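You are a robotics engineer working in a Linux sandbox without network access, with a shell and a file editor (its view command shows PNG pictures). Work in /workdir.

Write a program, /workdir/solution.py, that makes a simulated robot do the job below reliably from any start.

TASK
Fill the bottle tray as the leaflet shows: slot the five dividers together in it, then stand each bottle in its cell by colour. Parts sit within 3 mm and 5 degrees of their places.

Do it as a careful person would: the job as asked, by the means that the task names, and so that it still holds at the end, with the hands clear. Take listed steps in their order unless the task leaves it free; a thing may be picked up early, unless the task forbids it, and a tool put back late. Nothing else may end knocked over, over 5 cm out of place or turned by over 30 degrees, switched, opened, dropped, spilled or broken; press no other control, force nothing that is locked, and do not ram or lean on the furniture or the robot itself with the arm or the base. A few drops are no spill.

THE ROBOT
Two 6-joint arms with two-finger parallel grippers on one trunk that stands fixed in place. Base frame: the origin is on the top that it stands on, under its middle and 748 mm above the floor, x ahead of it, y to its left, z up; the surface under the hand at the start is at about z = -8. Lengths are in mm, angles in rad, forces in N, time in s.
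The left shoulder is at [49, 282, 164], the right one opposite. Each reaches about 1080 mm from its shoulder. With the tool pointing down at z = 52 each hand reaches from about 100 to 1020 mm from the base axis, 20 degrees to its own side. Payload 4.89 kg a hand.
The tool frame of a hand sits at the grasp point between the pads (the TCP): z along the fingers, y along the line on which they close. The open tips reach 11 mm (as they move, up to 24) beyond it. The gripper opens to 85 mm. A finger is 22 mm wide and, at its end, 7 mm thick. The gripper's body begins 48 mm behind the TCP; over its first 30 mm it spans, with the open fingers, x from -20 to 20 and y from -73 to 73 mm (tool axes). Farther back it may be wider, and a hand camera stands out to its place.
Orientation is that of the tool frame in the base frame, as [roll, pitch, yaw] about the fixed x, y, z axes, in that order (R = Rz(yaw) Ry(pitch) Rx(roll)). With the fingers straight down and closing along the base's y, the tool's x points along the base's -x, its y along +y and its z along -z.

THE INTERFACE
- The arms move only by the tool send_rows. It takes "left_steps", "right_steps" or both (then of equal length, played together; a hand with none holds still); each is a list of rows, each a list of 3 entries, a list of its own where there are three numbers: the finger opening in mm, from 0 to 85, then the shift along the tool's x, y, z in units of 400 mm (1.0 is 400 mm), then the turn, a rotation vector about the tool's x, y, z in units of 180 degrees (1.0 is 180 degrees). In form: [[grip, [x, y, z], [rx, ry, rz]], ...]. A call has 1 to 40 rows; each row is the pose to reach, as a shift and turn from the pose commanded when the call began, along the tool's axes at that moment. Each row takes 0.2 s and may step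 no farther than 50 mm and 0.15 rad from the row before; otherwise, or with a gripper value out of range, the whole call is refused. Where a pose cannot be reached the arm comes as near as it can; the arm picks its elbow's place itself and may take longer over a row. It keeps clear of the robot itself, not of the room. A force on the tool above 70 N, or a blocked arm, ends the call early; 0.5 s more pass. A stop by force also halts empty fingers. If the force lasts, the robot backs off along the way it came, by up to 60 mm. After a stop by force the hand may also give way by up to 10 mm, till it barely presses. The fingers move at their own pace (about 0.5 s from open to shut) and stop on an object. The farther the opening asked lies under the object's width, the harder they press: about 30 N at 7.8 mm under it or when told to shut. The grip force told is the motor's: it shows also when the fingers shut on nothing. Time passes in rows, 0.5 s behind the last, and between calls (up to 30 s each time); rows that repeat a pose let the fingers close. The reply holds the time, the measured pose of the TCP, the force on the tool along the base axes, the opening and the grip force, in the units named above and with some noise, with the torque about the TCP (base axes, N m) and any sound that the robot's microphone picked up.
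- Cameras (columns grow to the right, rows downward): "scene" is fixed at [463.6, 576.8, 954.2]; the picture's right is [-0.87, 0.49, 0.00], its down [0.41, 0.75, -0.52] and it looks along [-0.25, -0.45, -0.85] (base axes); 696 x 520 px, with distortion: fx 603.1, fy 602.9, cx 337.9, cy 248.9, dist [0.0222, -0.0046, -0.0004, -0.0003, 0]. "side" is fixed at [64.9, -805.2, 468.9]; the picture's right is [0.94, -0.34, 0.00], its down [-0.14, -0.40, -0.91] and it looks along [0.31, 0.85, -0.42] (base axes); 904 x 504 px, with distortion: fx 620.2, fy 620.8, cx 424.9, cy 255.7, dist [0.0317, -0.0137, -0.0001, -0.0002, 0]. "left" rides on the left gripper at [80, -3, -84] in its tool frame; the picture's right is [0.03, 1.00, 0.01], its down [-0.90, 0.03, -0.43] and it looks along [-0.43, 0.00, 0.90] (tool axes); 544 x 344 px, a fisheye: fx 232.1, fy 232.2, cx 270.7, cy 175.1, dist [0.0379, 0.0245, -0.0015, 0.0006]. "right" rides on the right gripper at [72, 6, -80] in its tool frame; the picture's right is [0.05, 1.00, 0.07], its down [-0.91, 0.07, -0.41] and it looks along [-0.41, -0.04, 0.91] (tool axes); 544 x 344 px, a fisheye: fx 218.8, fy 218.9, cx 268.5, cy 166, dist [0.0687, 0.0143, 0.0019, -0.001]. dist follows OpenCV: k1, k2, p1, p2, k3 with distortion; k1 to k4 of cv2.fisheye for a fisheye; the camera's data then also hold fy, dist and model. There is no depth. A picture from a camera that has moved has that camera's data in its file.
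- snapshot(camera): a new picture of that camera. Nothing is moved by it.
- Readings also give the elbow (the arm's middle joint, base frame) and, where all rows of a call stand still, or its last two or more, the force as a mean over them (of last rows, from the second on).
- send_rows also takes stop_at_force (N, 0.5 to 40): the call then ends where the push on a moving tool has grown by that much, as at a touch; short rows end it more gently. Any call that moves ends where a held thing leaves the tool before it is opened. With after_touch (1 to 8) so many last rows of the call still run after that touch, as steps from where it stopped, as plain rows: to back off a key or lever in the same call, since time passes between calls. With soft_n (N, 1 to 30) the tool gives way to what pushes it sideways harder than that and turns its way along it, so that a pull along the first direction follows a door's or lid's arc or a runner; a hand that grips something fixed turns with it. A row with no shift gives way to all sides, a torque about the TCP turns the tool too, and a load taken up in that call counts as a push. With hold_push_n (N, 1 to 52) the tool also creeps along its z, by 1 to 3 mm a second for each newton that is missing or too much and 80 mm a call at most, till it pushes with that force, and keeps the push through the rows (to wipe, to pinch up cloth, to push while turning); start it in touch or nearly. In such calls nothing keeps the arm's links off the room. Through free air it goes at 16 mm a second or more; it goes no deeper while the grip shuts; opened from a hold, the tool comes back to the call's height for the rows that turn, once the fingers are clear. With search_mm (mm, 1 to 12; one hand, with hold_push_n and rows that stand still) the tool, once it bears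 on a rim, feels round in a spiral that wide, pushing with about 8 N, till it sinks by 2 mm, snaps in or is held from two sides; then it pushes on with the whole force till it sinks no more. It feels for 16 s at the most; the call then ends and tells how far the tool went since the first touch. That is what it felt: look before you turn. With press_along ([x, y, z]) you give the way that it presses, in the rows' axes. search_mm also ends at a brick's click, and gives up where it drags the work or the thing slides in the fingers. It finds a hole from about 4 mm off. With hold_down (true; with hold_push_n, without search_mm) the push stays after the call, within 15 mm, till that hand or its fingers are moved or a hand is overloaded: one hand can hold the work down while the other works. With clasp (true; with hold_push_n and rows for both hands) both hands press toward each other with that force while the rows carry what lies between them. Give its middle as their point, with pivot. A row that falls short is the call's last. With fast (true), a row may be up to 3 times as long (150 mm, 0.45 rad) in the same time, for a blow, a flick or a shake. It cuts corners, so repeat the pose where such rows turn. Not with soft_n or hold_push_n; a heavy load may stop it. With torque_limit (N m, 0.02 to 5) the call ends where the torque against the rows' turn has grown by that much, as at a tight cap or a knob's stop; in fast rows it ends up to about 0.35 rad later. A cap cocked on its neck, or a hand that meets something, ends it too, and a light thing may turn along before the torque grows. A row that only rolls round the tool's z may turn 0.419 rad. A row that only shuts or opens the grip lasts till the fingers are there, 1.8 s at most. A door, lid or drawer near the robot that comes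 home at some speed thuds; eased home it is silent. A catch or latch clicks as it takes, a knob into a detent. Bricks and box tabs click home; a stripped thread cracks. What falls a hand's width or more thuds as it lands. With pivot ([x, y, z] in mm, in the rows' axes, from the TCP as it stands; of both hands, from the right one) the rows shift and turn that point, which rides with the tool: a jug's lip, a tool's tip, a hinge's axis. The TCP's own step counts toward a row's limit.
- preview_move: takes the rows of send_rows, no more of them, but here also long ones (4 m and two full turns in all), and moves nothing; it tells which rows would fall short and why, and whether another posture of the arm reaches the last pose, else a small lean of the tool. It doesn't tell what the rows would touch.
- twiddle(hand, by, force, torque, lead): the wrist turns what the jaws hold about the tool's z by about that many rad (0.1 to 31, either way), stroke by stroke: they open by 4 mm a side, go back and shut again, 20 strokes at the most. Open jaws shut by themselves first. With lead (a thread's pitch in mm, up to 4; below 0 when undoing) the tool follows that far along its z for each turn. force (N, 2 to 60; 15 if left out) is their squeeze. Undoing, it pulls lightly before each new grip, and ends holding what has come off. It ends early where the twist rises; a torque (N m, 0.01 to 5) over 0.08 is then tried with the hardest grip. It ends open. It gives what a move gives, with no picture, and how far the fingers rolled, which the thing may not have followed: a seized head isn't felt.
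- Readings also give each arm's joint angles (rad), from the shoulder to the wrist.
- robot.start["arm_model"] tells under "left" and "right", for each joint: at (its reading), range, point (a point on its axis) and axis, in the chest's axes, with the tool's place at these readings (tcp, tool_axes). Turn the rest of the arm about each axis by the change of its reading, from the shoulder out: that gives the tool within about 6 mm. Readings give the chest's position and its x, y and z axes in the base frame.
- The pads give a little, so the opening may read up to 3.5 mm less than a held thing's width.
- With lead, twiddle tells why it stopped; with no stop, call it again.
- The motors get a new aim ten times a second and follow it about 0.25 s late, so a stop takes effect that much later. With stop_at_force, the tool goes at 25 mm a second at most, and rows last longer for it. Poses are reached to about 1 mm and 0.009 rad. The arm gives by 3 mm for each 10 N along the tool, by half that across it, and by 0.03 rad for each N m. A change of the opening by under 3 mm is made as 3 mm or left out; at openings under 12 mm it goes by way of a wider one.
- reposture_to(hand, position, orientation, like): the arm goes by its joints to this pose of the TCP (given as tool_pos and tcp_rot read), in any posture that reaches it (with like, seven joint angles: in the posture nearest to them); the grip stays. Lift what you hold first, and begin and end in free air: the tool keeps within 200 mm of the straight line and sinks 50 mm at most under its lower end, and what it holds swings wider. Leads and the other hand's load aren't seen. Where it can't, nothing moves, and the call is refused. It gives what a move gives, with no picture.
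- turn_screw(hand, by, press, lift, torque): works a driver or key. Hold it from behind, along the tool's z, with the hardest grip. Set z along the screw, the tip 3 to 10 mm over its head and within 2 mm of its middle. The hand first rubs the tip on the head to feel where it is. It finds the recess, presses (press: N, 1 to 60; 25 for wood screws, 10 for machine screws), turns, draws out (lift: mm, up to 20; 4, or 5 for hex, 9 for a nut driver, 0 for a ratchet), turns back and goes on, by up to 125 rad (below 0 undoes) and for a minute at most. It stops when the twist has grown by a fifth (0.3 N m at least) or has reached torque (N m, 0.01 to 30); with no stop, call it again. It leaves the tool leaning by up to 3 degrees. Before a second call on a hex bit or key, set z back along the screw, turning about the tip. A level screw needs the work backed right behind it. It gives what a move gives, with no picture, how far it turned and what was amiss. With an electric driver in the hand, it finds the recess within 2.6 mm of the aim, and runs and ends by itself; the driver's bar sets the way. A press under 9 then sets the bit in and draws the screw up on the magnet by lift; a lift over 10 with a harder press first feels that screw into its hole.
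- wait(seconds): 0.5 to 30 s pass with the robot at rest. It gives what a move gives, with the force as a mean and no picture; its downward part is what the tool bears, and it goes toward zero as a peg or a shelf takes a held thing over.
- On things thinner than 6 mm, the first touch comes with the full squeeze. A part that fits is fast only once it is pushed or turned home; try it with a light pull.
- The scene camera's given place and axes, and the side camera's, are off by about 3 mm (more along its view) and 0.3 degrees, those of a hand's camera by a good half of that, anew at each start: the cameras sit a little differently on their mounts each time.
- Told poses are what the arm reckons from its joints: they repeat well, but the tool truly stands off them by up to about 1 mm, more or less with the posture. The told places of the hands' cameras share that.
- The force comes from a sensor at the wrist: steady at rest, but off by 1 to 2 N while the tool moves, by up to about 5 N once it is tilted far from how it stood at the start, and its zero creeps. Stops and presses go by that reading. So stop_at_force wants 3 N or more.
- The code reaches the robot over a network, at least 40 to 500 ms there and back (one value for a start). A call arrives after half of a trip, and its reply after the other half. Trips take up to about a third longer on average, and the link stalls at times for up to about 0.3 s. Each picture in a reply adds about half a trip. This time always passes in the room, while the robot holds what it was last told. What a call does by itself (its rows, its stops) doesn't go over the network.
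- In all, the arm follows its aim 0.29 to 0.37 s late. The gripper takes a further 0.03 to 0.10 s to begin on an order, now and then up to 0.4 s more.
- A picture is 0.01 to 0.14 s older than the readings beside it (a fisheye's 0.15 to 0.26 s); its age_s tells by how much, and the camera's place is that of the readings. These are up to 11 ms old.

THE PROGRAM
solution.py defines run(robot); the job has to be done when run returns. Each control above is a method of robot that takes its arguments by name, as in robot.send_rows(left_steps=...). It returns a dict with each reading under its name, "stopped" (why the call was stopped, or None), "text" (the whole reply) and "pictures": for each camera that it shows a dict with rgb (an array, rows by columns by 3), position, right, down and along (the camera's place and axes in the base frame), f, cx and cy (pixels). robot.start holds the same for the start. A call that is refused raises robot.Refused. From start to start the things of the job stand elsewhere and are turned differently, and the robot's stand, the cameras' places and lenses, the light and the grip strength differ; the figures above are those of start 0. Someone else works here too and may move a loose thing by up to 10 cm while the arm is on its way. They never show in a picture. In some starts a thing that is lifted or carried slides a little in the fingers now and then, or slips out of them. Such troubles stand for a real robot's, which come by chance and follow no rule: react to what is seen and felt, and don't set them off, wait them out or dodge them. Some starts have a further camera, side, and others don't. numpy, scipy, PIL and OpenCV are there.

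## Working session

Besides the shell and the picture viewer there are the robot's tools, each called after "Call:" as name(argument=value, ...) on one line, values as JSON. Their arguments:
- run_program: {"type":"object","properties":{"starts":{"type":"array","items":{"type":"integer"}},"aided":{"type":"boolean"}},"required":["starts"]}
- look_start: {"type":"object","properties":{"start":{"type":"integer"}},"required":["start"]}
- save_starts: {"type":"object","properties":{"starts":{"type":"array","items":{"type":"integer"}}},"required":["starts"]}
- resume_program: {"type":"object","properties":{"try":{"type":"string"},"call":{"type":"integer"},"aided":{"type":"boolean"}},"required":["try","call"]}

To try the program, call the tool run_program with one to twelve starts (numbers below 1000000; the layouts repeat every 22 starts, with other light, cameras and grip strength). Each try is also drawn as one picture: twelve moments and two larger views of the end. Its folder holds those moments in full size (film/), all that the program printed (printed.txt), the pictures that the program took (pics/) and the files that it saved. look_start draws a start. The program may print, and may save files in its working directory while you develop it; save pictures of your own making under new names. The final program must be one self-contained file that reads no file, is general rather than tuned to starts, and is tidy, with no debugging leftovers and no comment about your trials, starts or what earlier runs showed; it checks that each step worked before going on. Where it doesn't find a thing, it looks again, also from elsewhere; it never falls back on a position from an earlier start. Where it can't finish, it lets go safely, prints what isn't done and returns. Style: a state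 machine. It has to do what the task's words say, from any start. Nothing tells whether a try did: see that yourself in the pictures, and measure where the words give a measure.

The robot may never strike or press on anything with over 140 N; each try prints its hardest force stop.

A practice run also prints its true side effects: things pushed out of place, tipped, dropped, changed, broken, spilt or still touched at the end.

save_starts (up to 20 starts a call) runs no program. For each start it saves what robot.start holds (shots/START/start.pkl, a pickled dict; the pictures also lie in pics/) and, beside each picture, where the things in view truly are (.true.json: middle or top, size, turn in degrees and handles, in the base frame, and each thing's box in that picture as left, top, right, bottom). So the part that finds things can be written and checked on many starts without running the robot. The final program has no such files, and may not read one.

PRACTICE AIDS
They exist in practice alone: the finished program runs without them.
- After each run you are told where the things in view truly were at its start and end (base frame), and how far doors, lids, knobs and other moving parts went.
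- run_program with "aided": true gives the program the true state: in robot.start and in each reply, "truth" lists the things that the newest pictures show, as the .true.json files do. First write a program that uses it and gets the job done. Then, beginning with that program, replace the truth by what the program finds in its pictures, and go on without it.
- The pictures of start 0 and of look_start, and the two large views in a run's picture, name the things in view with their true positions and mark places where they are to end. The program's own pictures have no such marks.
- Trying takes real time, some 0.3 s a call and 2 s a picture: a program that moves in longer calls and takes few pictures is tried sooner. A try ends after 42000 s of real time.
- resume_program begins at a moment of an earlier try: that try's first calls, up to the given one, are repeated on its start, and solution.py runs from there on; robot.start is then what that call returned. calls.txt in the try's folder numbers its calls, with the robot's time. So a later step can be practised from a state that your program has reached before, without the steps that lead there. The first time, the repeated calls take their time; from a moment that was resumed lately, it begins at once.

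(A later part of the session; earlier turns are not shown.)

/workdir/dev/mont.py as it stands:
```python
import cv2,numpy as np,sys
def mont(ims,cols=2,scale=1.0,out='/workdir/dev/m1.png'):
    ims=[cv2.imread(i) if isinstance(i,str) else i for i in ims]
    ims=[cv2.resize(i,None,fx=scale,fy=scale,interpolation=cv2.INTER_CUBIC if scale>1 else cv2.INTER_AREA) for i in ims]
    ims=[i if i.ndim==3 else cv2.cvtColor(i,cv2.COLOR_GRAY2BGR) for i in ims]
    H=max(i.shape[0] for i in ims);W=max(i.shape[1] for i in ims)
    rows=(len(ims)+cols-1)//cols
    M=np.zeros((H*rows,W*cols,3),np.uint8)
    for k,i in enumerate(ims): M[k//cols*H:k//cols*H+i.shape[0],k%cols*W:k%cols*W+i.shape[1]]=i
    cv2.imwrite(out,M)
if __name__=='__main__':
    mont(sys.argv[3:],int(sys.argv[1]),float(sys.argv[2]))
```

```bash
cd /workdir; cat dev/parts/75_grips.py
```

```text
# ---------------------------------------------------------------------------- choosing a grip

PAD = 11.0
APPROACH, LOOK_RISE = 32.0, 23.0
LIFT = {"long": 85.0, "short": 85.0, "bottle": 25.0}
ARRIVAL = {"long": 85.0, "short": 90.0, "bottle": 128.0}
ENTRY = {"long": 62.0, "short": 66.0, "bottle": 80.0}
HANDOVER_COST, MOST_COST = 45.0, 125.0
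DRAGS = np.array([pose(turn=Z * k * np.pi / 12)[:3, 0] * length for length in (40, 80) for k in range(24)])
DRIFTS, SKEWS = (0.6, 1.2), (0.07, 0.13, 0.16, 0.22, 0.29, 0.36, 0.44, 0.52, 0.6)
MEETINGS = np.array([
    tool_down((x, y, z), yaw, lean) @ pose(turn=X * roll) for x, y, z, yaw, lean, roll in
    itertools.product((340, 420, 260), (0, 90, -90), (250, 330), (0, 0.5, -0.5), (0, 0.4, -0.4), (0, 0.35, -0.35))])


class Grip:
    """How a hand holds a part.

    frame lies between the pads and has the tool's axes; it is given in the part's frame. The openings
    are those to take and to leave the part with, and give is how much shallower the fingers may hold it.
    To reach farther, the pads may come askew by skew; the part then lines up with them as it is lifted.
    To get out from under the shoulder, the part may move along its length by drift for each mm that it rises.
    """

    def __init__(self, frame, width, openings, give, cost, skew=0.0, drift=0.0):
        self.point, self.width, self.give, self.cost = frame[:3, 3], width, give, cost
        self.slack, self.drift = 2 * PAD * abs(skew), drift
        self.openings = (openings[0] + self.slack, openings[1])
        self.tool = frame @ pose(Z * (PAD - tip_reach(width)))
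        self.taking = pose(self.point, X * skew) @ pose(-self.point) @ self.tool

    def way_up(self, at, rise, tilt):
        """The tool poses that draw the part out along its own upright, unless it lies, and raise it."""
        held, found = inverse(self.tool), inverse(self.taking)
        drawn = rise if self.slack or self.drift else 20.0 * (tilt < 1.1)
        way = [at @ pose((found - held)[:3, 3] + by * (held[:3, 2] + self.drift * held[:3, 0])) for by in (0, drawn)]
        return way + [raised(way[-1], rise - drawn)]

    def sweep(self):
        """The points that the fingertips pass as they shut, as balls in the tool frame."""
        return np.array([(x, side * opening / 2, tip_reach(opening) - 2, 0) for x in (-10, -5, 0, 5, 10) for side in (-1, 1)
                         for opening in np.linspace(self.width, self.openings[0], 4)])


def face_grip(kind, x, z, lean, cost, skew=0.0, drift=0.0):
    _, thickness, height = SIZES[kind]
    return Grip(tool_down((x, 0, z), 0, lean), thickness, (16.0, 14.0), min(z, height - z) + 1, cost, skew, drift)


def placing_grips(kind, skews=(0.0,), drifts=(0.0,)):
    """Grips that leave the part's lower end free to go into the tray, the handiest first."""
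    top, leans = SIZES[kind][2], (0, 0.3, -0.3, 0.55, -0.55, 0.8, -0.8)
    if kind == "bottle":
        return [Grip(tool_down(Z * (top - 8), 0, lean), 2 * CAP_RADIUS, (48.0, 34.0), 4, 20 * abs(lean))
                for lean in leans + (1.05, -1.05, 1.3, -1.3)]
    spots = [(20, 12), (-20, 12), (32, 12), (-32, 12), (20, 2), (-20, 2)] if kind == "short" else [(0, 8), (48, 8), (-48, 8)]
    grips = [face_grip(kind, x, top - inset, lean, 20 * abs(lean) + 7 * k, skew, drift)
             for k, (x, inset) in enumerate(spots) for lean in leans for skew in skews for drift in drifts]
    return sorted(grips, key=lambda grip: grip.cost)


def holding_grips(kind):
    """Grips that serve to hold the part out to the other hand: round a bottle's body, on a divider's faces or edges."""
    length, _, height = SIZES[kind]
    leans = np.linspace(-np.pi, np.pi, 16, endpoint=False)
    if kind == "bottle":
        grips = [Grip(tool_down(Z * z, 0, lean), 2 * BOTTLE_RADIUS, (60.0, 56.0), 2, 6 * abs(np.cos(lean)) + k)
                 for k, z in enumerate((42, 20)) for lean in leans]
    else:
        corners = itertools.product((length / 2 - 14, 14 - length / 2), (12, height - 12))
        grips = [face_grip(kind, x, z, lean, 0) for x, z in corners for lean in leans]
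        spots = (28, -28, 0, 42, -42) if kind == "short" else (48, -48, 0, 96, -96, 114, -114)
        ways = [(np.eye(4), 6, 4), (pose(turn=Y * 0.35), 6, 13), (pose(turn=Y * -0.35), 6, 13), (pose(Z * (2 - PAD)), 1, 20)]
        grips += [Grip(pose((x, 0, height / 2), X * side * np.pi / 2) @ way, height, (height + 15, height + 15), give, cost + k)
                  for k, x in enumerate(spots) for side in (-1, 1) for way, give, cost in ways]

    def clear_of_palm(grip):
        balls = tool_balls(grip.width)
        palm = carried(grip.tool, balls[balls[:, 2] < -65])
        return (depth_in([Thing(kind, np.eye(4))], palm[:, :3]) + palm[:, 3]).max() < -12

    return list(filter(clear_of_palm, grips))


def spins(kind):
    """The turns about its upright that leave a part as it is."""
    count = 16 if kind == "bottle" else 2
    return np.array([pose(turn=Z * 2 * np.pi * k / count) for k in range(count)])


def backed(at, by):
    """Tool poses drawn back in the plane of the pads: upward where that is upright, else along the fingers."""
    closing, pointing, back = at[..., :3, 1], at[..., :3, 2], at.copy()
    back[..., :3, 3] += by * unit(Z - closing * closing[..., 2:] - 2 * np.abs(closing[..., 2:]) * pointing)
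    return back


def lookout(pick):
    """From where a hand looks at the part before it takes it."""
    return raised(backed(pick, APPROACH), LOOK_RISE)


def tightness(room):
    """The cost of having so little room; it is infinite where there is none."""
    return np.where(room > -2, 0.6 * np.maximum(10 - room, 0) + 30 * (room < 0.5), np.inf)


class Move:
    """One hand's plan to take a part, maybe from a giver's move, and to put it in its place or else to hand it on.

    spin turns the grip round the part where it is taken, and end_spin where it is put; end_spin is None to hand it on.
    """

    def __init__(self, hand, part, place, grip, spin, end_spin, cost):
        self.hand, self.part, self.place, self.grip = hand, part, place, grip
        self.spin, self.end_spin, self.cost = spin, end_spin, cost
        self.giver, self.watched, self.entry = None, False, ENTRY[part.kind]
        self.tries = self.setbacks = 0

    @property
    def pick(self):
        return self.part.at @ self.spin @ self.grip.taking

    @property
    def engaged(self):
        """Whether the part has to stay in its place while it is put right: a short divider would draw the long one out."""
        return self.entry < ENTRY[self.part.kind]


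class Planner:
    """Chooses how to bring one part to one place; failures tell with which hand and pose taking has gone wrong, and how badly."""

    def __init__(self, hands, part, place, failures):
        self.hands, self.part, self.place, self.failures = hands, part, place, failures
        self.bench, self.spins = hands.bench, spins(part.kind)
        self.others = [thing for thing in self.bench.things() if thing is not part]

    def shunning(self, hand, picks):
        costs = np.zeros(len(picks))
        for failed_hand, at, cost in self.failures:
            apart = inverse(at) @ picks
            near, alike = np.linalg.norm(apart[:, :3, 3], axis=1) < 45, np.linalg.norm(turn_of(apart), axis=1) < 0.6
            costs += (failed_hand == hand) * near * cost * (0.3 + 0.7 * alike)
        return costs

    def load_room(self, hand, tool, way, others=()):
        """The least gap from the part, held with the tool at that pose, to the arm's shoulder and the others, over a way of stacked poses."""
        load = carried(inverse(tool), Thing(self.part.kind, np.eye(4)).balls())
        gaps = [gap_to_balls(carried(at, load), self.hands.arms[hand].solve(at)[2][0][:, :7]) for at in way]
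        return np.min(gaps + [-depth_in(others, carried(at, load)[..., :3]).max(1) - 8 for at in way if others], axis=0)

    def pick_costs(self, hand, grip):
        """For each spin, the cost of taking the part where it is."""
        picks = self.part.at @ self.spins @ grip.taking
        space = self.hands.space(hand, True, grip.openings[0], self.part)
        *lifted, top = (grip.way_up(picks, rise, self.part.tilt)[-1] for rise in (40, 100, LIFT[self.part.kind] + 30))
        wishes = [space.room(picks), self.hands.space(hand, True, 85.0, self.part).room(lookout(picks))]
        rooms = [space.room(poses) for poses in (backed(picks, grip.give), backed(picks, APPROACH), top)]
        rooms.append(self.load_room(hand, grip.taking, lifted, self.others if grip.drift else ()))
        costs = tightness(np.min(rooms, axis=0)) + self.shunning(hand, picks)
        costs[depth_in(self.others, carried(picks, grip.sweep())[..., :3]).max(1) > -1.5] = np.inf
        return costs + sum(np.minimum(tightness(room), 15) for room in wishes) / 3

    def put_costs(self, hand, grip, tool=None):
        """For each spin, the cost of putting the part in its place; tool is the hand's pose at the part, if not the grip's own."""
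        tool = grip.tool if tool is None else tool
        puts = self.bench.goal(self.place) @ self.spins @ tool
        space = self.hands.space(hand, True, grip.openings[1], self.part)
        rooms = [space.room(raised(puts, share * ARRIVAL[self.part.kind])) for share in (0, 0.5, 1)]
        return tightness(np.min(rooms + [self.load_room(hand, tool, [raised(puts, 40), raised(puts, 100)])], axis=0))

    def ways_to_put(self, hand):
        """The grips with which the hand can put the part in its place: cost, grip and best spin."""
        costs = ((grip, self.put_costs(hand, grip)) for grip in placing_grips(self.part.kind))
        return [(grip.cost + cost.min(), grip, self.spins[cost.argmin()]) for grip, cost in costs if cost.min() < np.inf]

    def spin_as_held(self, move):
        """The best spin with which the move's hand can put the part in its place as it now holds it, or None."""
        load = self.hands.load[move.hand].at
        turns = turn_of(inverse(self.hands.at(move.hand) @ load) @ self.bench.goal(self.place) @ self.spins)
        costs = self.put_costs(move.hand, move.grip, inverse(load)) + np.linalg.norm(turns, axis=1)
        return self.spins[costs.argmin()] if costs.min() < np.inf else None

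    def direct_move(self, grips, best=None):
        """The handiest move by which one hand brings the part to the place, unless the best so far is better."""
        part, goal = self.part, self.bench.goal(self.place)
        engaged = self.bench.sits_in(part, self.place)
        for grip, (rank, hand) in itertools.product(grips, enumerate(self.hands.nearest_first(part.middle))):
            taking, putting = (self.hands.arms[hand].solve(at @ self.spins @ tool) for at, tool in ((part.at, grip.taking), (goal, grip.tool)))
            if not (taking[1].any() and putting[1].any()) or best and best.cost < grip.cost + 14 * rank + 3:
                continue
            rolls = [taking[0][:, 5], putting[0][:, 5]]
            total = grip.cost + 14 * rank + np.add.outer(self.pick_costs(hand, grip), self.put_costs(hand, grip))
            total += (40 if engaged else 0.4) * np.abs(np.subtract.outer(*rolls)) + 0.2 * np.add.outer(*np.abs(rolls))
            first, last = np.unravel_index(total.argmin(), total.shape)
            if total.min() < (best.cost if best else np.inf):
                best = Move(hand, part, self.place, grip, self.spins[first], self.spins[last], total.min())
        if best and engaged:
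            best.entry = max(part.at[2, 3] - goal[2, 3], 0) + 2
        return best

    def first_move(self):
        """The handiest move that brings the part to the place, or on its way there; or None."""
        kind = self.part.kind
        best = self.direct_move(placing_grips(kind))
        if kind != "bottle" and self.part.tilt < 0.3 and not self.bench.tray.covers(self.part.middle, 40):
            for ways in [{"drifts": (drift, -drift)} for drift in DRIFTS] + [{"skews": (skew, -skew)} for skew in SKEWS]:
                if not best or best.cost > HANDOVER_COST + 5:
                    best = self.direct_move(placing_grips(kind, **ways), best)
        if best and (best.engaged or best.cost < HANDOVER_COST + 5):
            return best
        placers = [hand for hand in HANDS if self.ways_to_put(hand)]
        for hand, grip in itertools.product(HANDS if placers else (), holding_grips(kind) + placing_grips(kind)):
            total = grip.cost + HANDOVER_COST * (1 if other_hand(hand) in placers else 1.6) + self.pick_costs(hand, grip)
            if total.min() < (best.cost if best else np.inf):
                best = Move(hand, self.part, self.place, grip, self.spins[total.argmin()], None, total.min())
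        return best

    def handover(self, held):
        """The pose at which the move that holds the part offers it, and the other hand's move; or None."""
        taker, load = other_hand(held.hand), self.hands.load[held.hand]
        ways = self.ways_to_put(taker) + [(2 * HANDOVER_COST + grip.cost, grip, None) for grip in holding_grips(load.kind)]
        fingers = np.vstack([tool_balls(held.grip.width), tool_balls(held.grip.openings[1])])
        for (cost, grip, end_spin), spin in itertools.product(sorted(ways, key=lambda way: way[0]), self.spins):
            taken = load.at @ spin @ grip.tool
            if 0.9 < angle_between(taken[:3, 2], Z) < 2.4 and gap_to_balls(carried(taken, tool_balls(grip.openings[0])), fingers) > 14:
                offer = self.meeting(held.hand, taken, grip)
                if offer is not None:
                    move = Move(taker, self.part, self.place, grip, spin, end_spin, cost)
                    move.giver = held
                    return offer, move
        return None

    def meeting(self, giver, taken, grip):
        """A pose for the giver at which both tools point down and toward each other; taken is the taker's pose in its frame."""
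        hands, taker = self.hands, other_hand(giver)
        down, across = unit(Z + taken[:3, 2]), unit(Z - taken[:3, 2]) * hands.arms[taker].side
        between = stacked([hands.load[giver].middle], np.stack([np.cross(across, down), across, down], -1))
        offers = raised(MEETINGS, self.bench.table) @ inverse(between)
        offers = offers[hands.space(giver, True).room(offers) > 12]
        for way in (lambda at: at, lookout):
            offers = offers[hands.space(taker, True, 85.0).room(way(offers @ taken)) > 12]
        for offer in offers[self.shunning(taker, offers @ taken) == 0][:40]:
            pick, giving = offer @ taken, hands.arms[giver].balls(offer, hands.width(giver))
            way = [(pick, grip.openings[0]), (backed(pick, APPROACH), grip.openings[0]), (lookout(pick), 85.0)]
            if min(gap_to_balls(hands.arms[taker].balls(*step), giving) for step in way) > 12:
                return offer
        return None

    def may_drag(self):
        """Whether the part has fallen, and could be put in its place if only it could be taken."""
        fallen = not self.bench.rests(self.part) and not self.bench.sits_in(self.part, self.place)
        return fallen and any(self.ways_to_put(hand) for hand in HANDS)

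    def drag(self, tried):
        """A hand, its pose with the shut fingertips on the part, and a shift toward free room that is unlike those tried; or None."""
        part, hands = self.part, self.hands
        outline = apply(part.at, edges_of(part, part.middle + 500 * Z)[:, :3])
        ways = outline + np.linspace(0, 1, 9)[:, None, None, None] * DRAGS[:, None]
        depths = depth_in(self.others, ways)
        rubbing = np.maximum(depths - np.maximum(depths[0], -3), 0).sum(2).mean(0)
        costs = rubbing + np.maximum(depths[-1].max(1), -50) + 0.3 * np.maximum(np.abs(part.middle[0] + DRAGS[:, 0] - 330) - 130, 0)
        costs += sum(40 * (angle_between(DRAGS, shift) < 0.5) for shift in tried)
        for shift, hand, share in itertools.product(DRAGS[np.argsort(costs)[:10]], hands.nearest_first(part.middle), (0.5, 0.25, 0)):
            ahead = np.clip(np.linalg.norm(part.size) * unit(shift) @ part.at[:3, :3], -part.size, part.size) / 2
            point = part.middle + Z * part.size[1] / 2 + part.at[:3, :3] @ (share * ahead * [part.kind != "bottle", 0, 1])
            poses = np.array([tool_down(point, yaw, lean) @ pose(-Z * FINGER_REACH) for lean in (0, 0.5, -0.5) for yaw in np.arange(8) * np.pi / 4])
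            space = hands.space(hand, True, 0.0, part)
            rooms = np.min([space.room(pose(by) @ poses) for by in (0 * Z, shift / 2, shift, 70 * Z)], axis=0)
            if rooms.max() > 0:
                return hand, poses[np.argmax(rooms > min(rooms.max(), 8) - 1)], shift
        return None
```

```bash
cd /workdir/runs/032_start459; ls film; python ../../dev/mont.py 2 1.0 pics/031_scene.png pics/036_left.png film/$(ls film | sed -n 3p) pics/047_left.png; sed -n 40,90p calls.txt | tr '\n' ';'
```

```text
00_0s.png
01_42s.png
02_82s.png
03_121s.png
04_183s.png
05_268s.png
06_374s.png
07_529s.png
08_696s.png
09_820s.png
10_900s.png
11_984s.png
40 60.4 s snapshot;41 60.7 s preview_move;42 64.3 s send_rows;43 64.5 s snapshot;44 64.7 s preview_move;45 66.9 s send_rows;46 67.0 s snapshot;47 67.3 s preview_move;48 69.9 s send_rows;49 70.0 s snapshot;50 70.3 s preview_move;51 72.5 s send_rows;52 72.6 s snapshot;53 72.9 s preview_move;54 76.5 s send_rows;55 76.6 s snapshot;56 76.9 s preview_move;57 79.1 s send_rows;58 79.2 s snapshot;59 79.5 s preview_move;60 82.1 s send_rows;61 82.2 s snapshot;62 82.4 s snapshot;63 82.7 s snapshot;64 86.6 s preview_move;65 89.8 s send_rows;66 89.9 s snapshot;67 91.6 s send_rows;68 98.2 s send_rows;69 99.7 s send_rows;70 101.2 s send_rows;71 101.5 s preview_move;72 104.5 s send_rows;73 104.6 s preview_move;74 109.2 s send_rows;75 109.4 s snapshot;76 109.6 s preview_move;77 114.2 s send_rows;78 114.3 s snapshot;79 114.7 s preview_move;80 116.4 s send_rows;81 116.6 s preview_move;82 121.2 s send_rows;83 121.3 s snapshot;84 121.6 s preview_move;85 125.2 s send_rows;86 125.4 s preview_move;87 130.6 s send_rows;88 130.7 s snapshot;89 131.0 s preview_move;90 135.6 s send_rows;
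```

View /workdir/dev/m1.png

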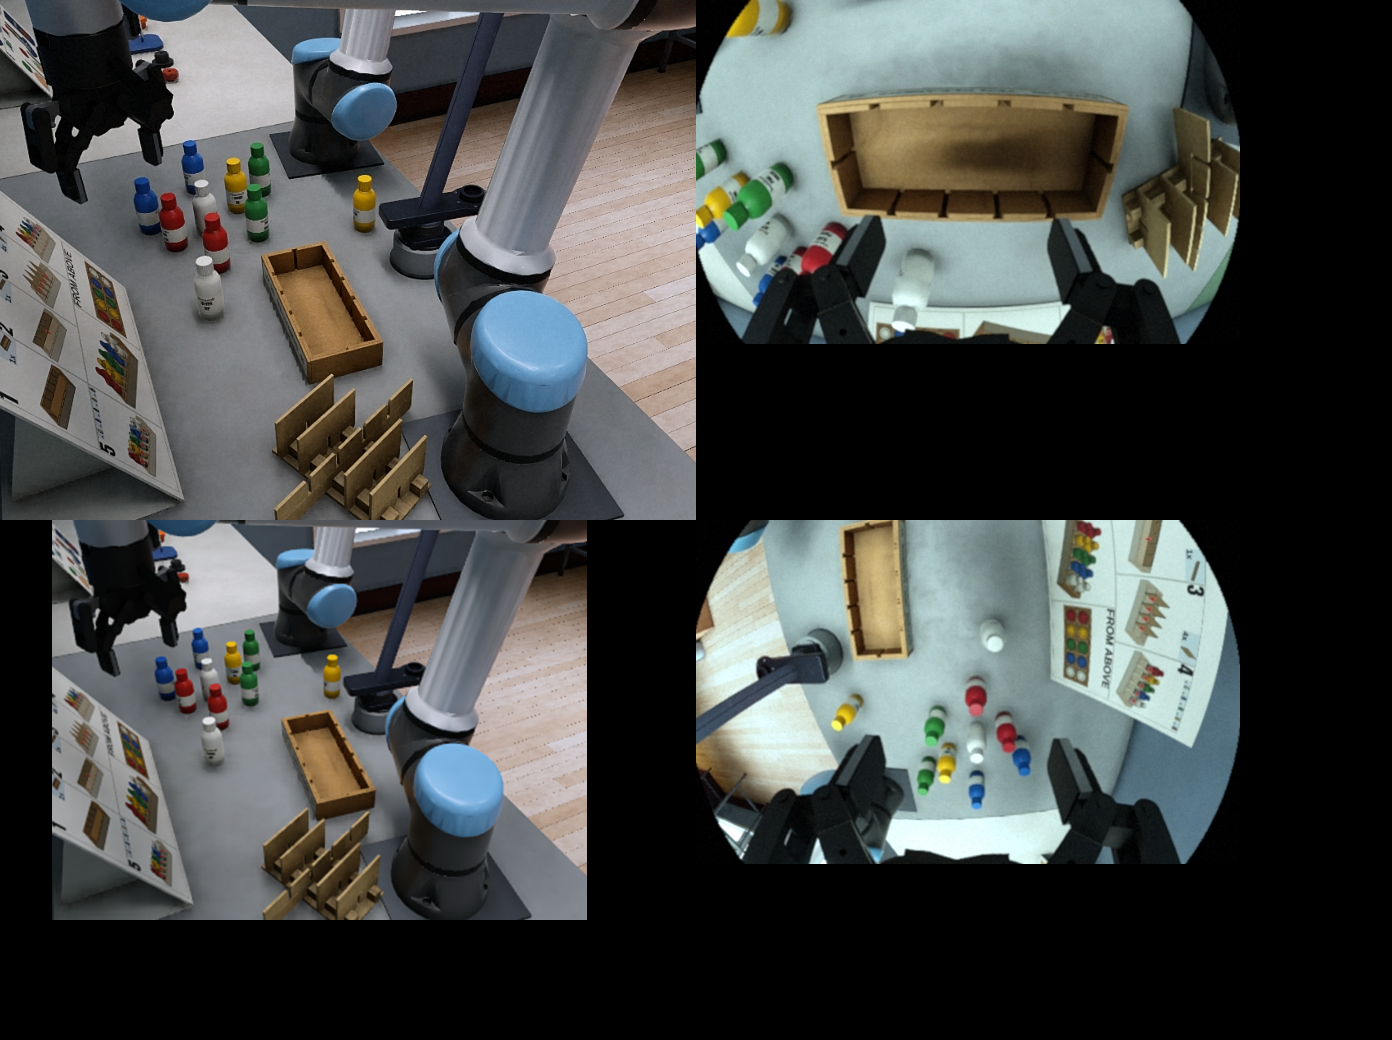

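```bash
cd /workdir; cat dev/parts/30_view.py dev/parts/40_fit.py
```

```text
# ---------------------------------------------------------------------------- pictures

HUES = {"red": 1, "yellow": 45, "green": 129, "blue": 216, "card": 30}
GAMMA = 2.0
FREE_SIGHT = 9000.0


def hsv_of(rgb):
    hsv = cv2.cvtColor(np.ascontiguousarray(rgb, np.float32).reshape(1, -1, 3), cv2.COLOR_RGB2HSV)
    return np.moveaxis(hsv.reshape(rgb.shape), -1, 0)


def likeness(rgb, colour):
    """How far, from 0 to 1, balanced pixels look like a bottle's colour or like card."""
    hue, saturation, value = hsv_of(rgb)
    if colour == "white":
        return np.clip((0.25 - saturation) / 0.08, 0, 1) * np.clip((value - 0.25) / 0.15, 0, 1)
    off = np.abs((hue - HUES[colour] + 180) % 360 - 180)
    return np.clip((22 - off) / 6, 0, 1) * np.clip((saturation - 0.19) / 0.1, 0, 1) * np.clip(value / 0.06 - 1, 0, 1)


def colour_of(rgb):
    """The bottle colour that is nearest to one balanced pixel."""
    hue, saturation, _ = hsv_of(rgb)
    return "white" if saturation < 0.17 else min(COLOURS[:-1], key=lambda name: abs((hue - HUES[name] + 180) % 360 - 180))


def gripper_outline(opening):
    """Convex pieces that cover the gripper, as clouds of points in the tool frame."""
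    tip, pad = tip_reach(opening), opening / 2
    sections = [(11.5, [(pad, tip), (pad + 14, tip - 3), (pad + 14, tip - 40), (pad, tip - 40)]),
                (20, [(pad, tip - 38), (pad + 14, tip - 38), (22, -90), (5, -90)]),
                (15, [(pad + 5, tip - 36), (pad + 29, tip - 42), (72, -75), (20, -90)]),
                (20, [(0, -46), (30, -46), (45, -90), (0, -90)])]
    pieces = []
    for side, (half, corners) in itertools.product((-1, 1), sections):
        points = np.array([(x, side * y, z) for x in (-half, half) for y, z in corners])
        pieces.append(((points[:, None] + points[None]) / 2).reshape(-1, 3))
    return pieces


class View:
    """A picture with its camera, balanced so that the table reads about 1 in every channel."""

    def __init__(self, camera, picture, mount, table, arm_balls, tool=None, opening=None):
        self.camera, self.lens, self.mount, self.tool = camera, picture, mount, tool
        self.hand = camera in HANDS
        self.told = pose(picture["position"])
        axes = np.array([picture["right"], picture["down"], picture["along"]]).T
        self.told[:3, :3] = Rotation.from_matrix(axes).as_matrix()
        self.rgb = picture["rgb"].astype(np.float32)
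        height, width = self.rgb.shape[:2]
        self.sight = np.pad(self.distances_to(arm_balls)[3:-3, 3:-3], 3)
        self.gripper = np.zeros((height, width), np.uint8)
        if self.hand:
            rows, columns = np.indices((height, width))
            self.sight *= np.hypot(columns - picture["cx"], rows - picture["cy"]) < 0.475 * width
            for piece in gripper_outline(opening):
                hull = cv2.convexHull(self.project(apply(tool, piece)).round().astype(np.int32))
                cv2.fillConvexPoly(self.gripper, hull, 1)
            self.gripper = cv2.erode(cv2.dilate(self.gripper, np.ones((13, 13), np.uint8)), np.ones((9, 9), np.uint8))
        self.rgb /= self.table_colour(table)
        self.light = self.rgb ** GAMMA

    @property
    def frame(self):
        """The camera's pose: the told one, put right by what is known of its mount's error."""
        return self.told @ pose(self.mount[:3], self.mount[3:])

    def detach(self):
        """Gives this view a mount error of its own, to be fitted without changing the camera's."""
        self.told, self.mount = self.frame, np.zeros(6)
        return self.mount

    def project(self, points):
        frame, lens = self.frame, self.lens
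        x, y, z = np.moveaxis((points - frame[:3, 3]) @ frame[:3, :3], -1, 0)
        k = np.append(lens.get("dist", []), np.zeros(5))
        if lens.get("model") == "fisheye":
            radius = np.hypot(x, y) + 1e-9
            angle = np.minimum(np.arctan2(radius, z), 1.7)
            scale = angle * np.polyval([k[3], k[2], k[1], k[0], 1], angle ** 2) / radius
            u, v = x * scale, y * scale
        else:
            depth = np.maximum(z, 0.7 * np.hypot(x, y) + 1e-6)
            x, y = x / depth, y / depth
            square = x * x + y * y
            scale = np.polyval([k[4], k[1], k[0], 1], square)
            u = x * scale + 2 * k[2] * x * y + k[3] * (square + 2 * x * x)
            v = y * scale + 2 * k[3] * x * y + k[2] * (square + 2 * y * y)
        return np.stack([lens["f"] * u + lens["cx"], lens.get("fy", lens["f"]) * v + lens["cy"]], -1) - 0.5

    @staticmethod
    def sample(image, pixels):
        """An image's values at a two-dimensional array of pixel positions."""
        pixels = pixels.astype(np.float32)
        return cv2.remap(image, pixels[..., 0], pixels[..., 1], cv2.INTER_LINEAR, borderMode=cv2.BORDER_REPLICATE)

    def distances_to(self, balls):
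        """For each pixel, how far the camera sees till it meets one of the balls."""
        distances = np.full(self.rgb.shape[:2], FREE_SIGHT, np.float32)
        angles, eye = np.linspace(0, 2 * np.pi, 17)[:, None], self.told[:3, 3]
        for *centre, radius in sorted(balls, key=lambda ball: -np.linalg.norm(ball[:3] - eye)):
            ray = unit(centre - eye)
            if ray @ self.told[:3, 2] > (0.0 if self.hand else 0.5):
                across = unit(np.cross(ray, self.told[:3, 0]))
                rim = centre + radius * (np.cos(angles) * across + np.sin(angles) * np.cross(ray, across))
                cv2.fillPoly(distances, [self.project(rim).round().astype(np.int32)], float(ray @ (centre - eye) - radius / 2))
        return distances

    def shows(self, points, pixels=None):
        """Which points lie in the picture and behind neither an arm nor the camera's own gripper."""
        pixels = (self.project(points) if pixels is None else pixels).round().astype(int)
        columns = np.clip(pixels[..., 0], 0, self.sight.shape[1] - 1)
        rows = np.clip(pixels[..., 1], 0, self.sight.shape[0] - 1)
        shown = np.linalg.norm(points - self.told[:3, 3], axis=-1) < self.sight[rows, columns]
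        if self.hand:
            shown &= (self.gripper[rows, columns] == 0) | ((points - self.tool[:3, 3]) @ self.tool[:3, 0] > 11)
        return shown

    def sees(self, points, boxes=(), balls=()):
        """Which points the picture shows with no arm, box or ball in front of them."""
        eye = self.frame[:3, 3]
        seen = self.shows(points)
        lengths = np.linalg.norm(points - eye, axis=1)
        every = np.vstack([np.zeros((0, 4)), *balls])
        along = unit(points - eye) @ (every[:, :3] - eye).T
        aside = dot(every[:, :3] - eye, every[:, :3] - eye) - along ** 2
        seen &= ~((aside < every[:, 3] ** 2) & (along > 0) & (along < lengths[:, None])).any(1)
        for frame, half in boxes:
            origin = (eye - frame[:3, 3]) @ frame[:3, :3]
            rays = (points - eye) @ frame[:3, :3] + 1e-9
            ends = np.stack([(-half - origin) / rays, (half - origin) / rays])
            enter, leave = ends.min(0).max(1), np.minimum(ends.max(0).min(1), 1)
            seen &= (leave - np.maximum(enter, 0)) * lengths < 0.3
        return seen

    def table_colour(self, table):
        eye, along = self.told[:3, 3], self.told[:3, 2]
        centre = eye if self.hand else eye + along * (table - eye[2]) / min(along[2], -0.2)
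        xs, ys = np.meshgrid(np.arange(80, 520, 20), centre[1] + np.arange(-260, 261, 20))
        points = np.stack([xs.ravel(), ys.ravel(), np.full(xs.size, table)], -1)
        points = points[self.sees(points)]
        smooth = cv2.blur(self.rgb, (5, 5))
        colours = self.sample(smooth, self.project(points)[None])[0] if len(points) > 30 else smooth[self.sight == FREE_SIGHT][::50]
        colours = colours[colours.sum(1) >= 0.6 * np.median(colours.sum(1))] + 1
        tints = np.log(colours[:, ::2] / colours[:, 1:2])
        alike = np.linalg.norm(tints[:, None] - tints[None], axis=-1) < 0.05
        votes = alike.sum(1) / (1 + (np.linalg.norm(tints, axis=1) / 0.25) ** 4)
        return np.median(colours[alike[np.argmax(votes)]], axis=0)


# ---------------------------------------------------------------------------- fitting shapes to edges

OUTLINE, LIT = 0.0, 1.0
MOUNT_DOUBT = np.array([1.5, 1.5, 2.0, 0.003, 0.003, 0.003])
PROFILE_STEP = 0.5
FLAT = 0.88


def edge(a, b, outward, sort=OUTLINE, step=4.0):
    """Samples along a straight edge: point, direction, the way out of its face, and its sort."""
    a, b = np.array(a, float), np.array(b, float)
    count = max(1, round(np.linalg.norm(b - a) / step))
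    points = a + (np.arange(count)[:, None] + 0.5) / count * (b - a)
    return np.hstack([points, np.tile([*unit(b - a), *outward, sort], (count, 1))])


def box_outline(size, eye, step=4.0):
    """The edges at which a box stands out from what is behind it, as seen from the eye."""
    half, centre = size / 2, Z * size[2] / 2
    facing = lambda axis, side: side * (eye - centre)[axis] > half[axis]
    rows = [np.zeros((0, 10))]
    for (a, b, c), side_a, side_b in itertools.product(((0, 1, 2), (1, 2, 0), (2, 0, 1)), (-1, 1), (-1, 1)):
        if facing(a, side_a) != facing(b, side_b):
            out = side_a * np.eye(3)[a] + side_b * np.eye(3)[b]
            reach = np.eye(3)[c] * max(half[c] - 3, 0.5)
            middle = centre + out * half
            rows.append(edge(middle - reach, middle + reach, out, OUTLINE, step if half[c] > 3 else 0.3))
    return np.vstack(rows)


def tray_edges(eye):
    rows = [box_outline(np.array(SIZES["tray"]), eye, 8.0)]
    rows[0] = rows[0][(rows[0][:, 2] > 1) & (rows[0][:, 2] < TRAY_HEIGHT - 1)]
    for (along, out, grooves), side in itertools.product(((X, Y, GROOVES), (Y, X, (0.0,))), (-1, 1)):
        outer = Z * TRAY_HEIGHT + side * out * (TRAY_HALF @ out[:2])
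        inner = Z * TRAY_HEIGHT + side * out * (TRAY_INNER @ out[:2])
        reach = along * (TRAY_HALF @ along[:2] - 2)
        rows.append(edge(outer - reach, outer + reach, side * out, LIT))
        end = TRAY_INNER @ along[:2]
        marks = [-end] + [g + s * GROOVE_MOUTH for g in grooves for s in (-1, 1)] + [end]
        rows += [edge(inner + along * (a + 2), inner + along * (b - 2), -side * out, LIT)
                 for a, b in zip(marks[::2], marks[1::2])]
        for groove, way in itertools.product(grooves, (-1, 1)):
            lip = inner + along * (groove - way * GROOVE_MOUTH)
            if way * (lip - eye) @ along > 0.3 * (eye - lip)[2]:
                rows.append(edge(lip + side * out, lip + side * out * 4, way * along, LIT, 0.75))
    return np.vstack(rows)


def divider_edges(thing, eye):
    """A divider's outline and slots; upright, also the lit strip of its top edge; lying, those of its lit face."""
    half, thick, height = thing.size[0] / 2, thing.size[1] / 2, thing.size[2]
    outline = box_outline(thing.size, eye)
    slots = SLOTS[thing.kind]
    mouth = height if thing.kind == "long" else 0.0
    at_slot = (np.abs(outline[:, :1] - slots).min(1) < 6) & (np.abs(outline[:, 2] - mouth) < 1)
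    chamfer = (np.abs(outline[:, 0]) > half - 1) * np.clip(1 - outline[:, 2] / 7, 0, 1)
    outline[:, 0] -= np.sign(outline[:, 0]) * 2.5 * chamfer
    rows = [outline[~at_slot]]
    if abs(unit(eye - Z * height / 2)[1]) > 0.6:
        low, high = sorted((abs(mouth - 7), abs(mouth - SLOT_DEPTH + 2)))
        for slot, side in itertools.product(slots, (-1, 1)):
            x = slot + 3 * side
            y = thick * np.sign(eye[1]) * np.sign(side * (eye[0] - x))
            if abs(eye[0] - x) < 0.7 * abs(eye[1]):
                rows.append(edge((x, y, low), (x, y, high), -side * X))
    if eye[2] > height and thing.tilt < 0.7:
        rows[0] = rows[0][rows[0][:, 2] < height - 1]
        marks = [-half] + [g + s * GROOVE_MOUTH for g in slots for s in (-1, 1) if mouth] + [half]
        for a, b in zip(marks[::2], marks[1::2]):
            rows += [edge((a + 2, s * thick, height), (b - 2, s * thick, height), s * Y, LIT) for s in (-1, 1)]
            rows += [edge((x, -0.5, height), (x, 0.5, height), s * X, LIT, 0.3) for x, s in ((a, -1), (b, 1))]
    rows = np.vstack(rows)
    if thing.at[2, 1] * np.sign(eye[1]) > FLAT:
        rows = rows[rows[:, 4] == 0]
        rows[:, [1, 7]] = thick * np.sign(eye[1]), 0
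    return rows


def bottle_edges(eye, colour):
    """The rim of the cap, the flanks of cap and body, and the near arcs of label and foot."""
    bearing, distance = np.arctan2(eye[1], eye[0]), np.hypot(eye[0], eye[1]) + 1e-6
    rows = []
    arcs = [(CAP_RADIUS - 0.35, BOTTLE_HEIGHT, np.pi, 28), (BOTTLE_RADIUS - 1.3, 3.0, 1.1, 8)]
    if colour != "white":
        arcs.append((BOTTLE_RADIUS, 50.0, 1.1, 10))
    for radius, z, span, count in arcs:
        angles = bearing + span * (2 * (np.arange(count) + 0.5) / count - 1)
        out = np.stack([np.cos(angles), np.sin(angles), 0 * angles], -1)
        flank_seen, from_above = out @ eye > radius + 0.1 * abs(eye[2] - z), eye[2] > z
        if z == BOTTLE_HEIGHT:
            keep, way_out = flank_seen | from_above, out if from_above else Z + 0 * out
        else:
            keep, way_out = flank_seen, 0 * out - Z
        rows.append(np.hstack([radius * out + Z * z, np.cross(Z, out), way_out, 0 * out[:, :1]])[keep])
    flanks = [(CAP_RADIUS, z, 0.0) for z in (87, 91, 95, 99)]
    flanks += [(BOTTLE_RADIUS, z, 0.0) for z in (range(8, 63, 6) if colour == "white" else (8, 12, 16, 53, 57, 61))]
    flanks += [(BOTTLE_RADIUS * np.cos(a), 64 + 19 * np.sin(a), a) for a in np.arange(0.1, 1.0, 0.08)]
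    for (radius, z, slope), side in itertools.product(flanks, (-1, 1)):
        graze = (radius - (eye[2] - z) * np.tan(slope)) / distance
        if abs(graze) < 0.75:
            angle = bearing + side * np.arccos(graze)
            out = np.array([np.cos(angle), np.sin(angle), 0])
            point, normal = radius * out + Z * z, out * np.cos(slope) + Z * np.sin(slope)
            rows.append([[*point, *unit(np.cross(normal, eye - point)), *normal, OUTLINE]])
    return np.vstack(rows)


def edges_of(thing, eye):
    """A thing's edge samples in its own frame, for an eye given in the base frame."""
    eye = apply(inverse(thing.at), eye)
    if thing.kind == "tray":
        return tray_edges(eye)
    if thing.kind == "bottle":
        return bottle_edges(eye, thing.colour)
    if thing.kind == "leaflet":
        return box_outline(thing.size, eye, 12.0)
    return divider_edges(thing, eye)


def screens(thing, others):
    """The boxes and balls that may hide a thing's edges, the tray's own walls among them."""
    boxes, balls = thing.boxes() if thing.kind == "tray" else [], []
    for other in others:
        if other is thing:
            continue
        if other.kind == "bottle":
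            balls.append(other.balls() + [0, 0, 0, 2])
        else:
            boxes += [(frame, half + (other.kind != "tray") * np.array([1, 1.5, 0])) for frame, half in other.boxes()]
    return boxes, balls


def skew_rows(points, gradients):
    """How far points move along their gradients for a small shift and turn of their frame."""
    return np.hstack([gradients, np.cross(points, gradients)])


class Profiles:
    """How strong an edge each of a thing's visible edge samples finds at each offset across it."""

    def __init__(self, thing, view, others, reach):
        frame = view.frame
        rows = edges_of(thing, frame[:3, 3])
        end_on = np.abs(dot(rows[:, 3:6], unit(rows[:, :3] - apply(inverse(thing.at), frame[:3, 3])))) > 0.93
        rows = rows[view.sees(apply(thing.at, rows[:, :3]), *screens(thing, others)) & ~end_on]
        points = apply(thing.at, rows[:, :3])
        pixels = view.project(points)
        slopes = np.stack([view.project(points + axis) - pixels for axis in np.eye(3)], -1)
        along, outward = (np.einsum("nij,nj->ni", slopes, rows[:, k:k + 3] @ thing.at[:3, :3].T) for k in (3, 6))
        across = unit(along)[:, ::-1] * [1, -1]
        across *= np.where(dot(across, outward) < 0, -1, 1)[:, None]
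        gradients = np.einsum("nij,ni->nj", slopes, across)
        self.view, self.count = view, len(rows)
        self.pixels, self.across = pixels, across
        self.by_thing = skew_rows(rows[:, :3], gradients @ thing.at[:3, :3])
        self.by_mount = -skew_rows(apply(inverse(frame), points), gradients @ frame[:3, :3])
        self.strength = np.zeros((0, int(2 * reach / PROFILE_STEP) + 1))
        if not self.count:
            return
        offsets = np.arange(-reach - 2, reach + 2.1, PROFILE_STEP)
        grid = pixels[:, None] + offsets[:, None] * across[:, None]
        light = np.mean([view.sample(view.light, grid + by * unit(along)[:, None]) for by in (-1.2, 0, 1.2)], 0)
        light = ndimage.gaussian_filter1d(light, 1.2, axis=1)
        colours = light ** (1 / GAMMA)
        bright = ndimage.maximum_filter1d(colours, 13, axis=1)[:, 4:-4] + 0.02
        change = np.linalg.norm((light[:, 5:-3] - light[:, 3:-5]) / (GAMMA * (0.8 * bright) ** (GAMMA - 1)), axis=-1)
        self.strength = change / (bright.max(-1) + 0.3) * self.fitting(thing, rows, colours[:, 1:-7], colours[:, 7:-1])

    @staticmethod
    def fitting(thing, rows, inside, outside):
        """How well the colours on the two sides suit an edge of this thing, from 0 to 1."""
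        if thing.kind == "leaflet":
            return likeness(inside, "white") * (inside.sum(-1) > 2)
        if thing.colour == "white":
            return likeness(inside, "white")
        hue = np.radians(HUES[thing.colour or "card"])
        tint = np.cos(hue - np.radians([0, 120, 240]))
        depth_in, depth_out = (side @ tint / (side.max(-1) + 0.1) for side in (inside, outside))
        suits = np.clip(depth_in / (0.3 if thing.colour else 0.12) - 0.4, 0, 1)
        lit = (inside - outside) @ [1, 0, -0.7] > 0
        return suits * np.where(rows[:, 9:] == LIT, lit, depth_in > depth_out - (0.2 if thing.colour else 0.1))


class Fit:
    """Moves a thing's pose onto the edges in the views.

    doubt is how far off the pose may be: shifts along and turns about the thing's own axes,
    about the point pivot. With mounts, the cameras' mount errors are fitted as well.
    support is the share of the visible edge samples that then lie on an edge, count their number;
    end_support is that share among the samples that tell where the thing is along its length.
    """

    def __init__(self, thing, views, others, doubt, pivot=(0, 0, 0), reach=8.0, mounts=None):
        self.thing, self.views, self.others, self.mounts = thing, views, others, mounts or {}
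        self.start, self.pivot = thing.at, pose(pivot)
        self.doubt = np.concatenate([np.array(doubt) + 1e-7] + [MOUNT_DOUBT * (1 if camera in HANDS else 2) for camera in self.mounts])
        self.state = np.concatenate([np.zeros(6)] + list(self.mounts.values()))
        self.support = self.end_support = self.count = 0
        for span in (reach, 4.0, 3.0):
            if not self.improve(span, search=span == reach):
                break

    @property
    def merit(self):
        """The support, less for a fit that rests on few samples."""
        return self.support * self.count / (self.count + 40)

    def holds(self, support=0.55, count=25):
        return self.support >= support and self.count >= count

    def linearise(self, reach):
        """The samples' edge strengths, how the samples move with the state, and their weights."""
        self.profiles = [Profiles(self.thing, view, self.others, reach) for view in self.views]
        slopes = []
        for p in self.profiles:
            own = p.by_thing.copy()
            own[:, 3:] -= np.cross(self.pivot[:3, 3], own[:, :3])
            slopes.append(np.hstack([own] + [p.by_mount * (p.view.camera == camera) for camera in self.mounts]))
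        trust = [np.full(p.count, 1.0 if p.view.hand else 0.2) for p in self.profiles]
        return np.vstack([p.strength for p in self.profiles]), np.vstack(slopes), np.concatenate(trust)

    @staticmethod
    def lengthwise(slopes, trust):
        """Each sample's share in telling where the thing is along its length."""
        weights = trust * slopes[:, 0] ** 2
        return weights / (weights.sum() + 0.1)

    def best_guess(self, strength, slopes, trust, reach):
        """The step, out of many within the doubt, that puts most samples near edges."""
        near = ndimage.gaussian_filter1d(np.tanh(strength / 0.12), 1.0, axis=1)
        chance = np.random.default_rng(0)
        step = np.zeros(len(self.state))
        weights = trust + 0.4 * trust.sum() * self.lengthwise(slopes, trust)
        for scale in (1.0, 0.4, 0.15):
            guesses = np.tile(step, (250, 1))
            guesses[1:, :6] += scale * self.doubt[:6] * chance.normal(size=(249, 6))
            columns = np.round((guesses @ slopes.T + reach) / PROFILE_STEP).astype(int)
            within = (columns >= 0) & (columns < near.shape[1])
            scores = (near[np.arange(len(near)), columns * within] * within) @ weights
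            step = guesses[np.argmax(scores - 0.3 * ((guesses / self.doubt) ** 2).sum(1))]
        return step

    def improve(self, reach, search):
        strength, slopes, trust = self.linearise(reach)
        self.count = len(strength)
        if self.count < 6:
            self.support = self.end_support = 0
            return False
        left, middle, right = strength[:, :-2], strength[:, 1:-1], strength[:, 2:]
        peaks = np.where((middle >= left) & (middle > right), middle, 0)
        places = (np.arange(1, middle.shape[1] + 1) * PROFILE_STEP - reach
                  + PROFILE_STEP * np.clip((right - left) / (2 * np.abs(2 * middle - left - right) + 1e-9), -0.5, 0.5))
        step = self.best_guess(strength, slopes, trust, reach) if search else np.zeros(len(self.state))
        samples = np.arange(self.count)
        for width in (2.0, 1.5, 1.2, 1.0, 0.8, 0.8):
            off = places - (slopes @ step)[:, None]
            chosen = np.argmax(peaks * np.exp(-0.5 * (off / (width + 0.5)) ** 2), axis=1)
            found, off = peaks[samples, chosen], off[samples, chosen]
            weights = 4 * trust * np.tanh(found / 0.08) ** 2 / (1 + (off / width) ** 2) ** 2
            normal = slopes.T @ (weights[:, None] * slopes) + np.diag(self.doubt ** -2.0)
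            step = np.linalg.solve(normal, slopes.T @ (weights * places[samples, chosen]) - self.state / self.doubt ** 2)
        self.state = self.state + step
        hits = (found > 0.035) & (np.abs(off) < 1.3)
        self.support, self.end_support = np.average(hits, weights=trust), hits @ self.lengthwise(slopes, trust)
        self.thing.at = self.start @ self.pivot @ pose(self.state[:3], self.state[3:6]) @ inverse(self.pivot)
        for k, mount in enumerate(self.mounts.values()):
            mount[:] = self.state[6 + 6 * k:12 + 6 * k]
        return True
```

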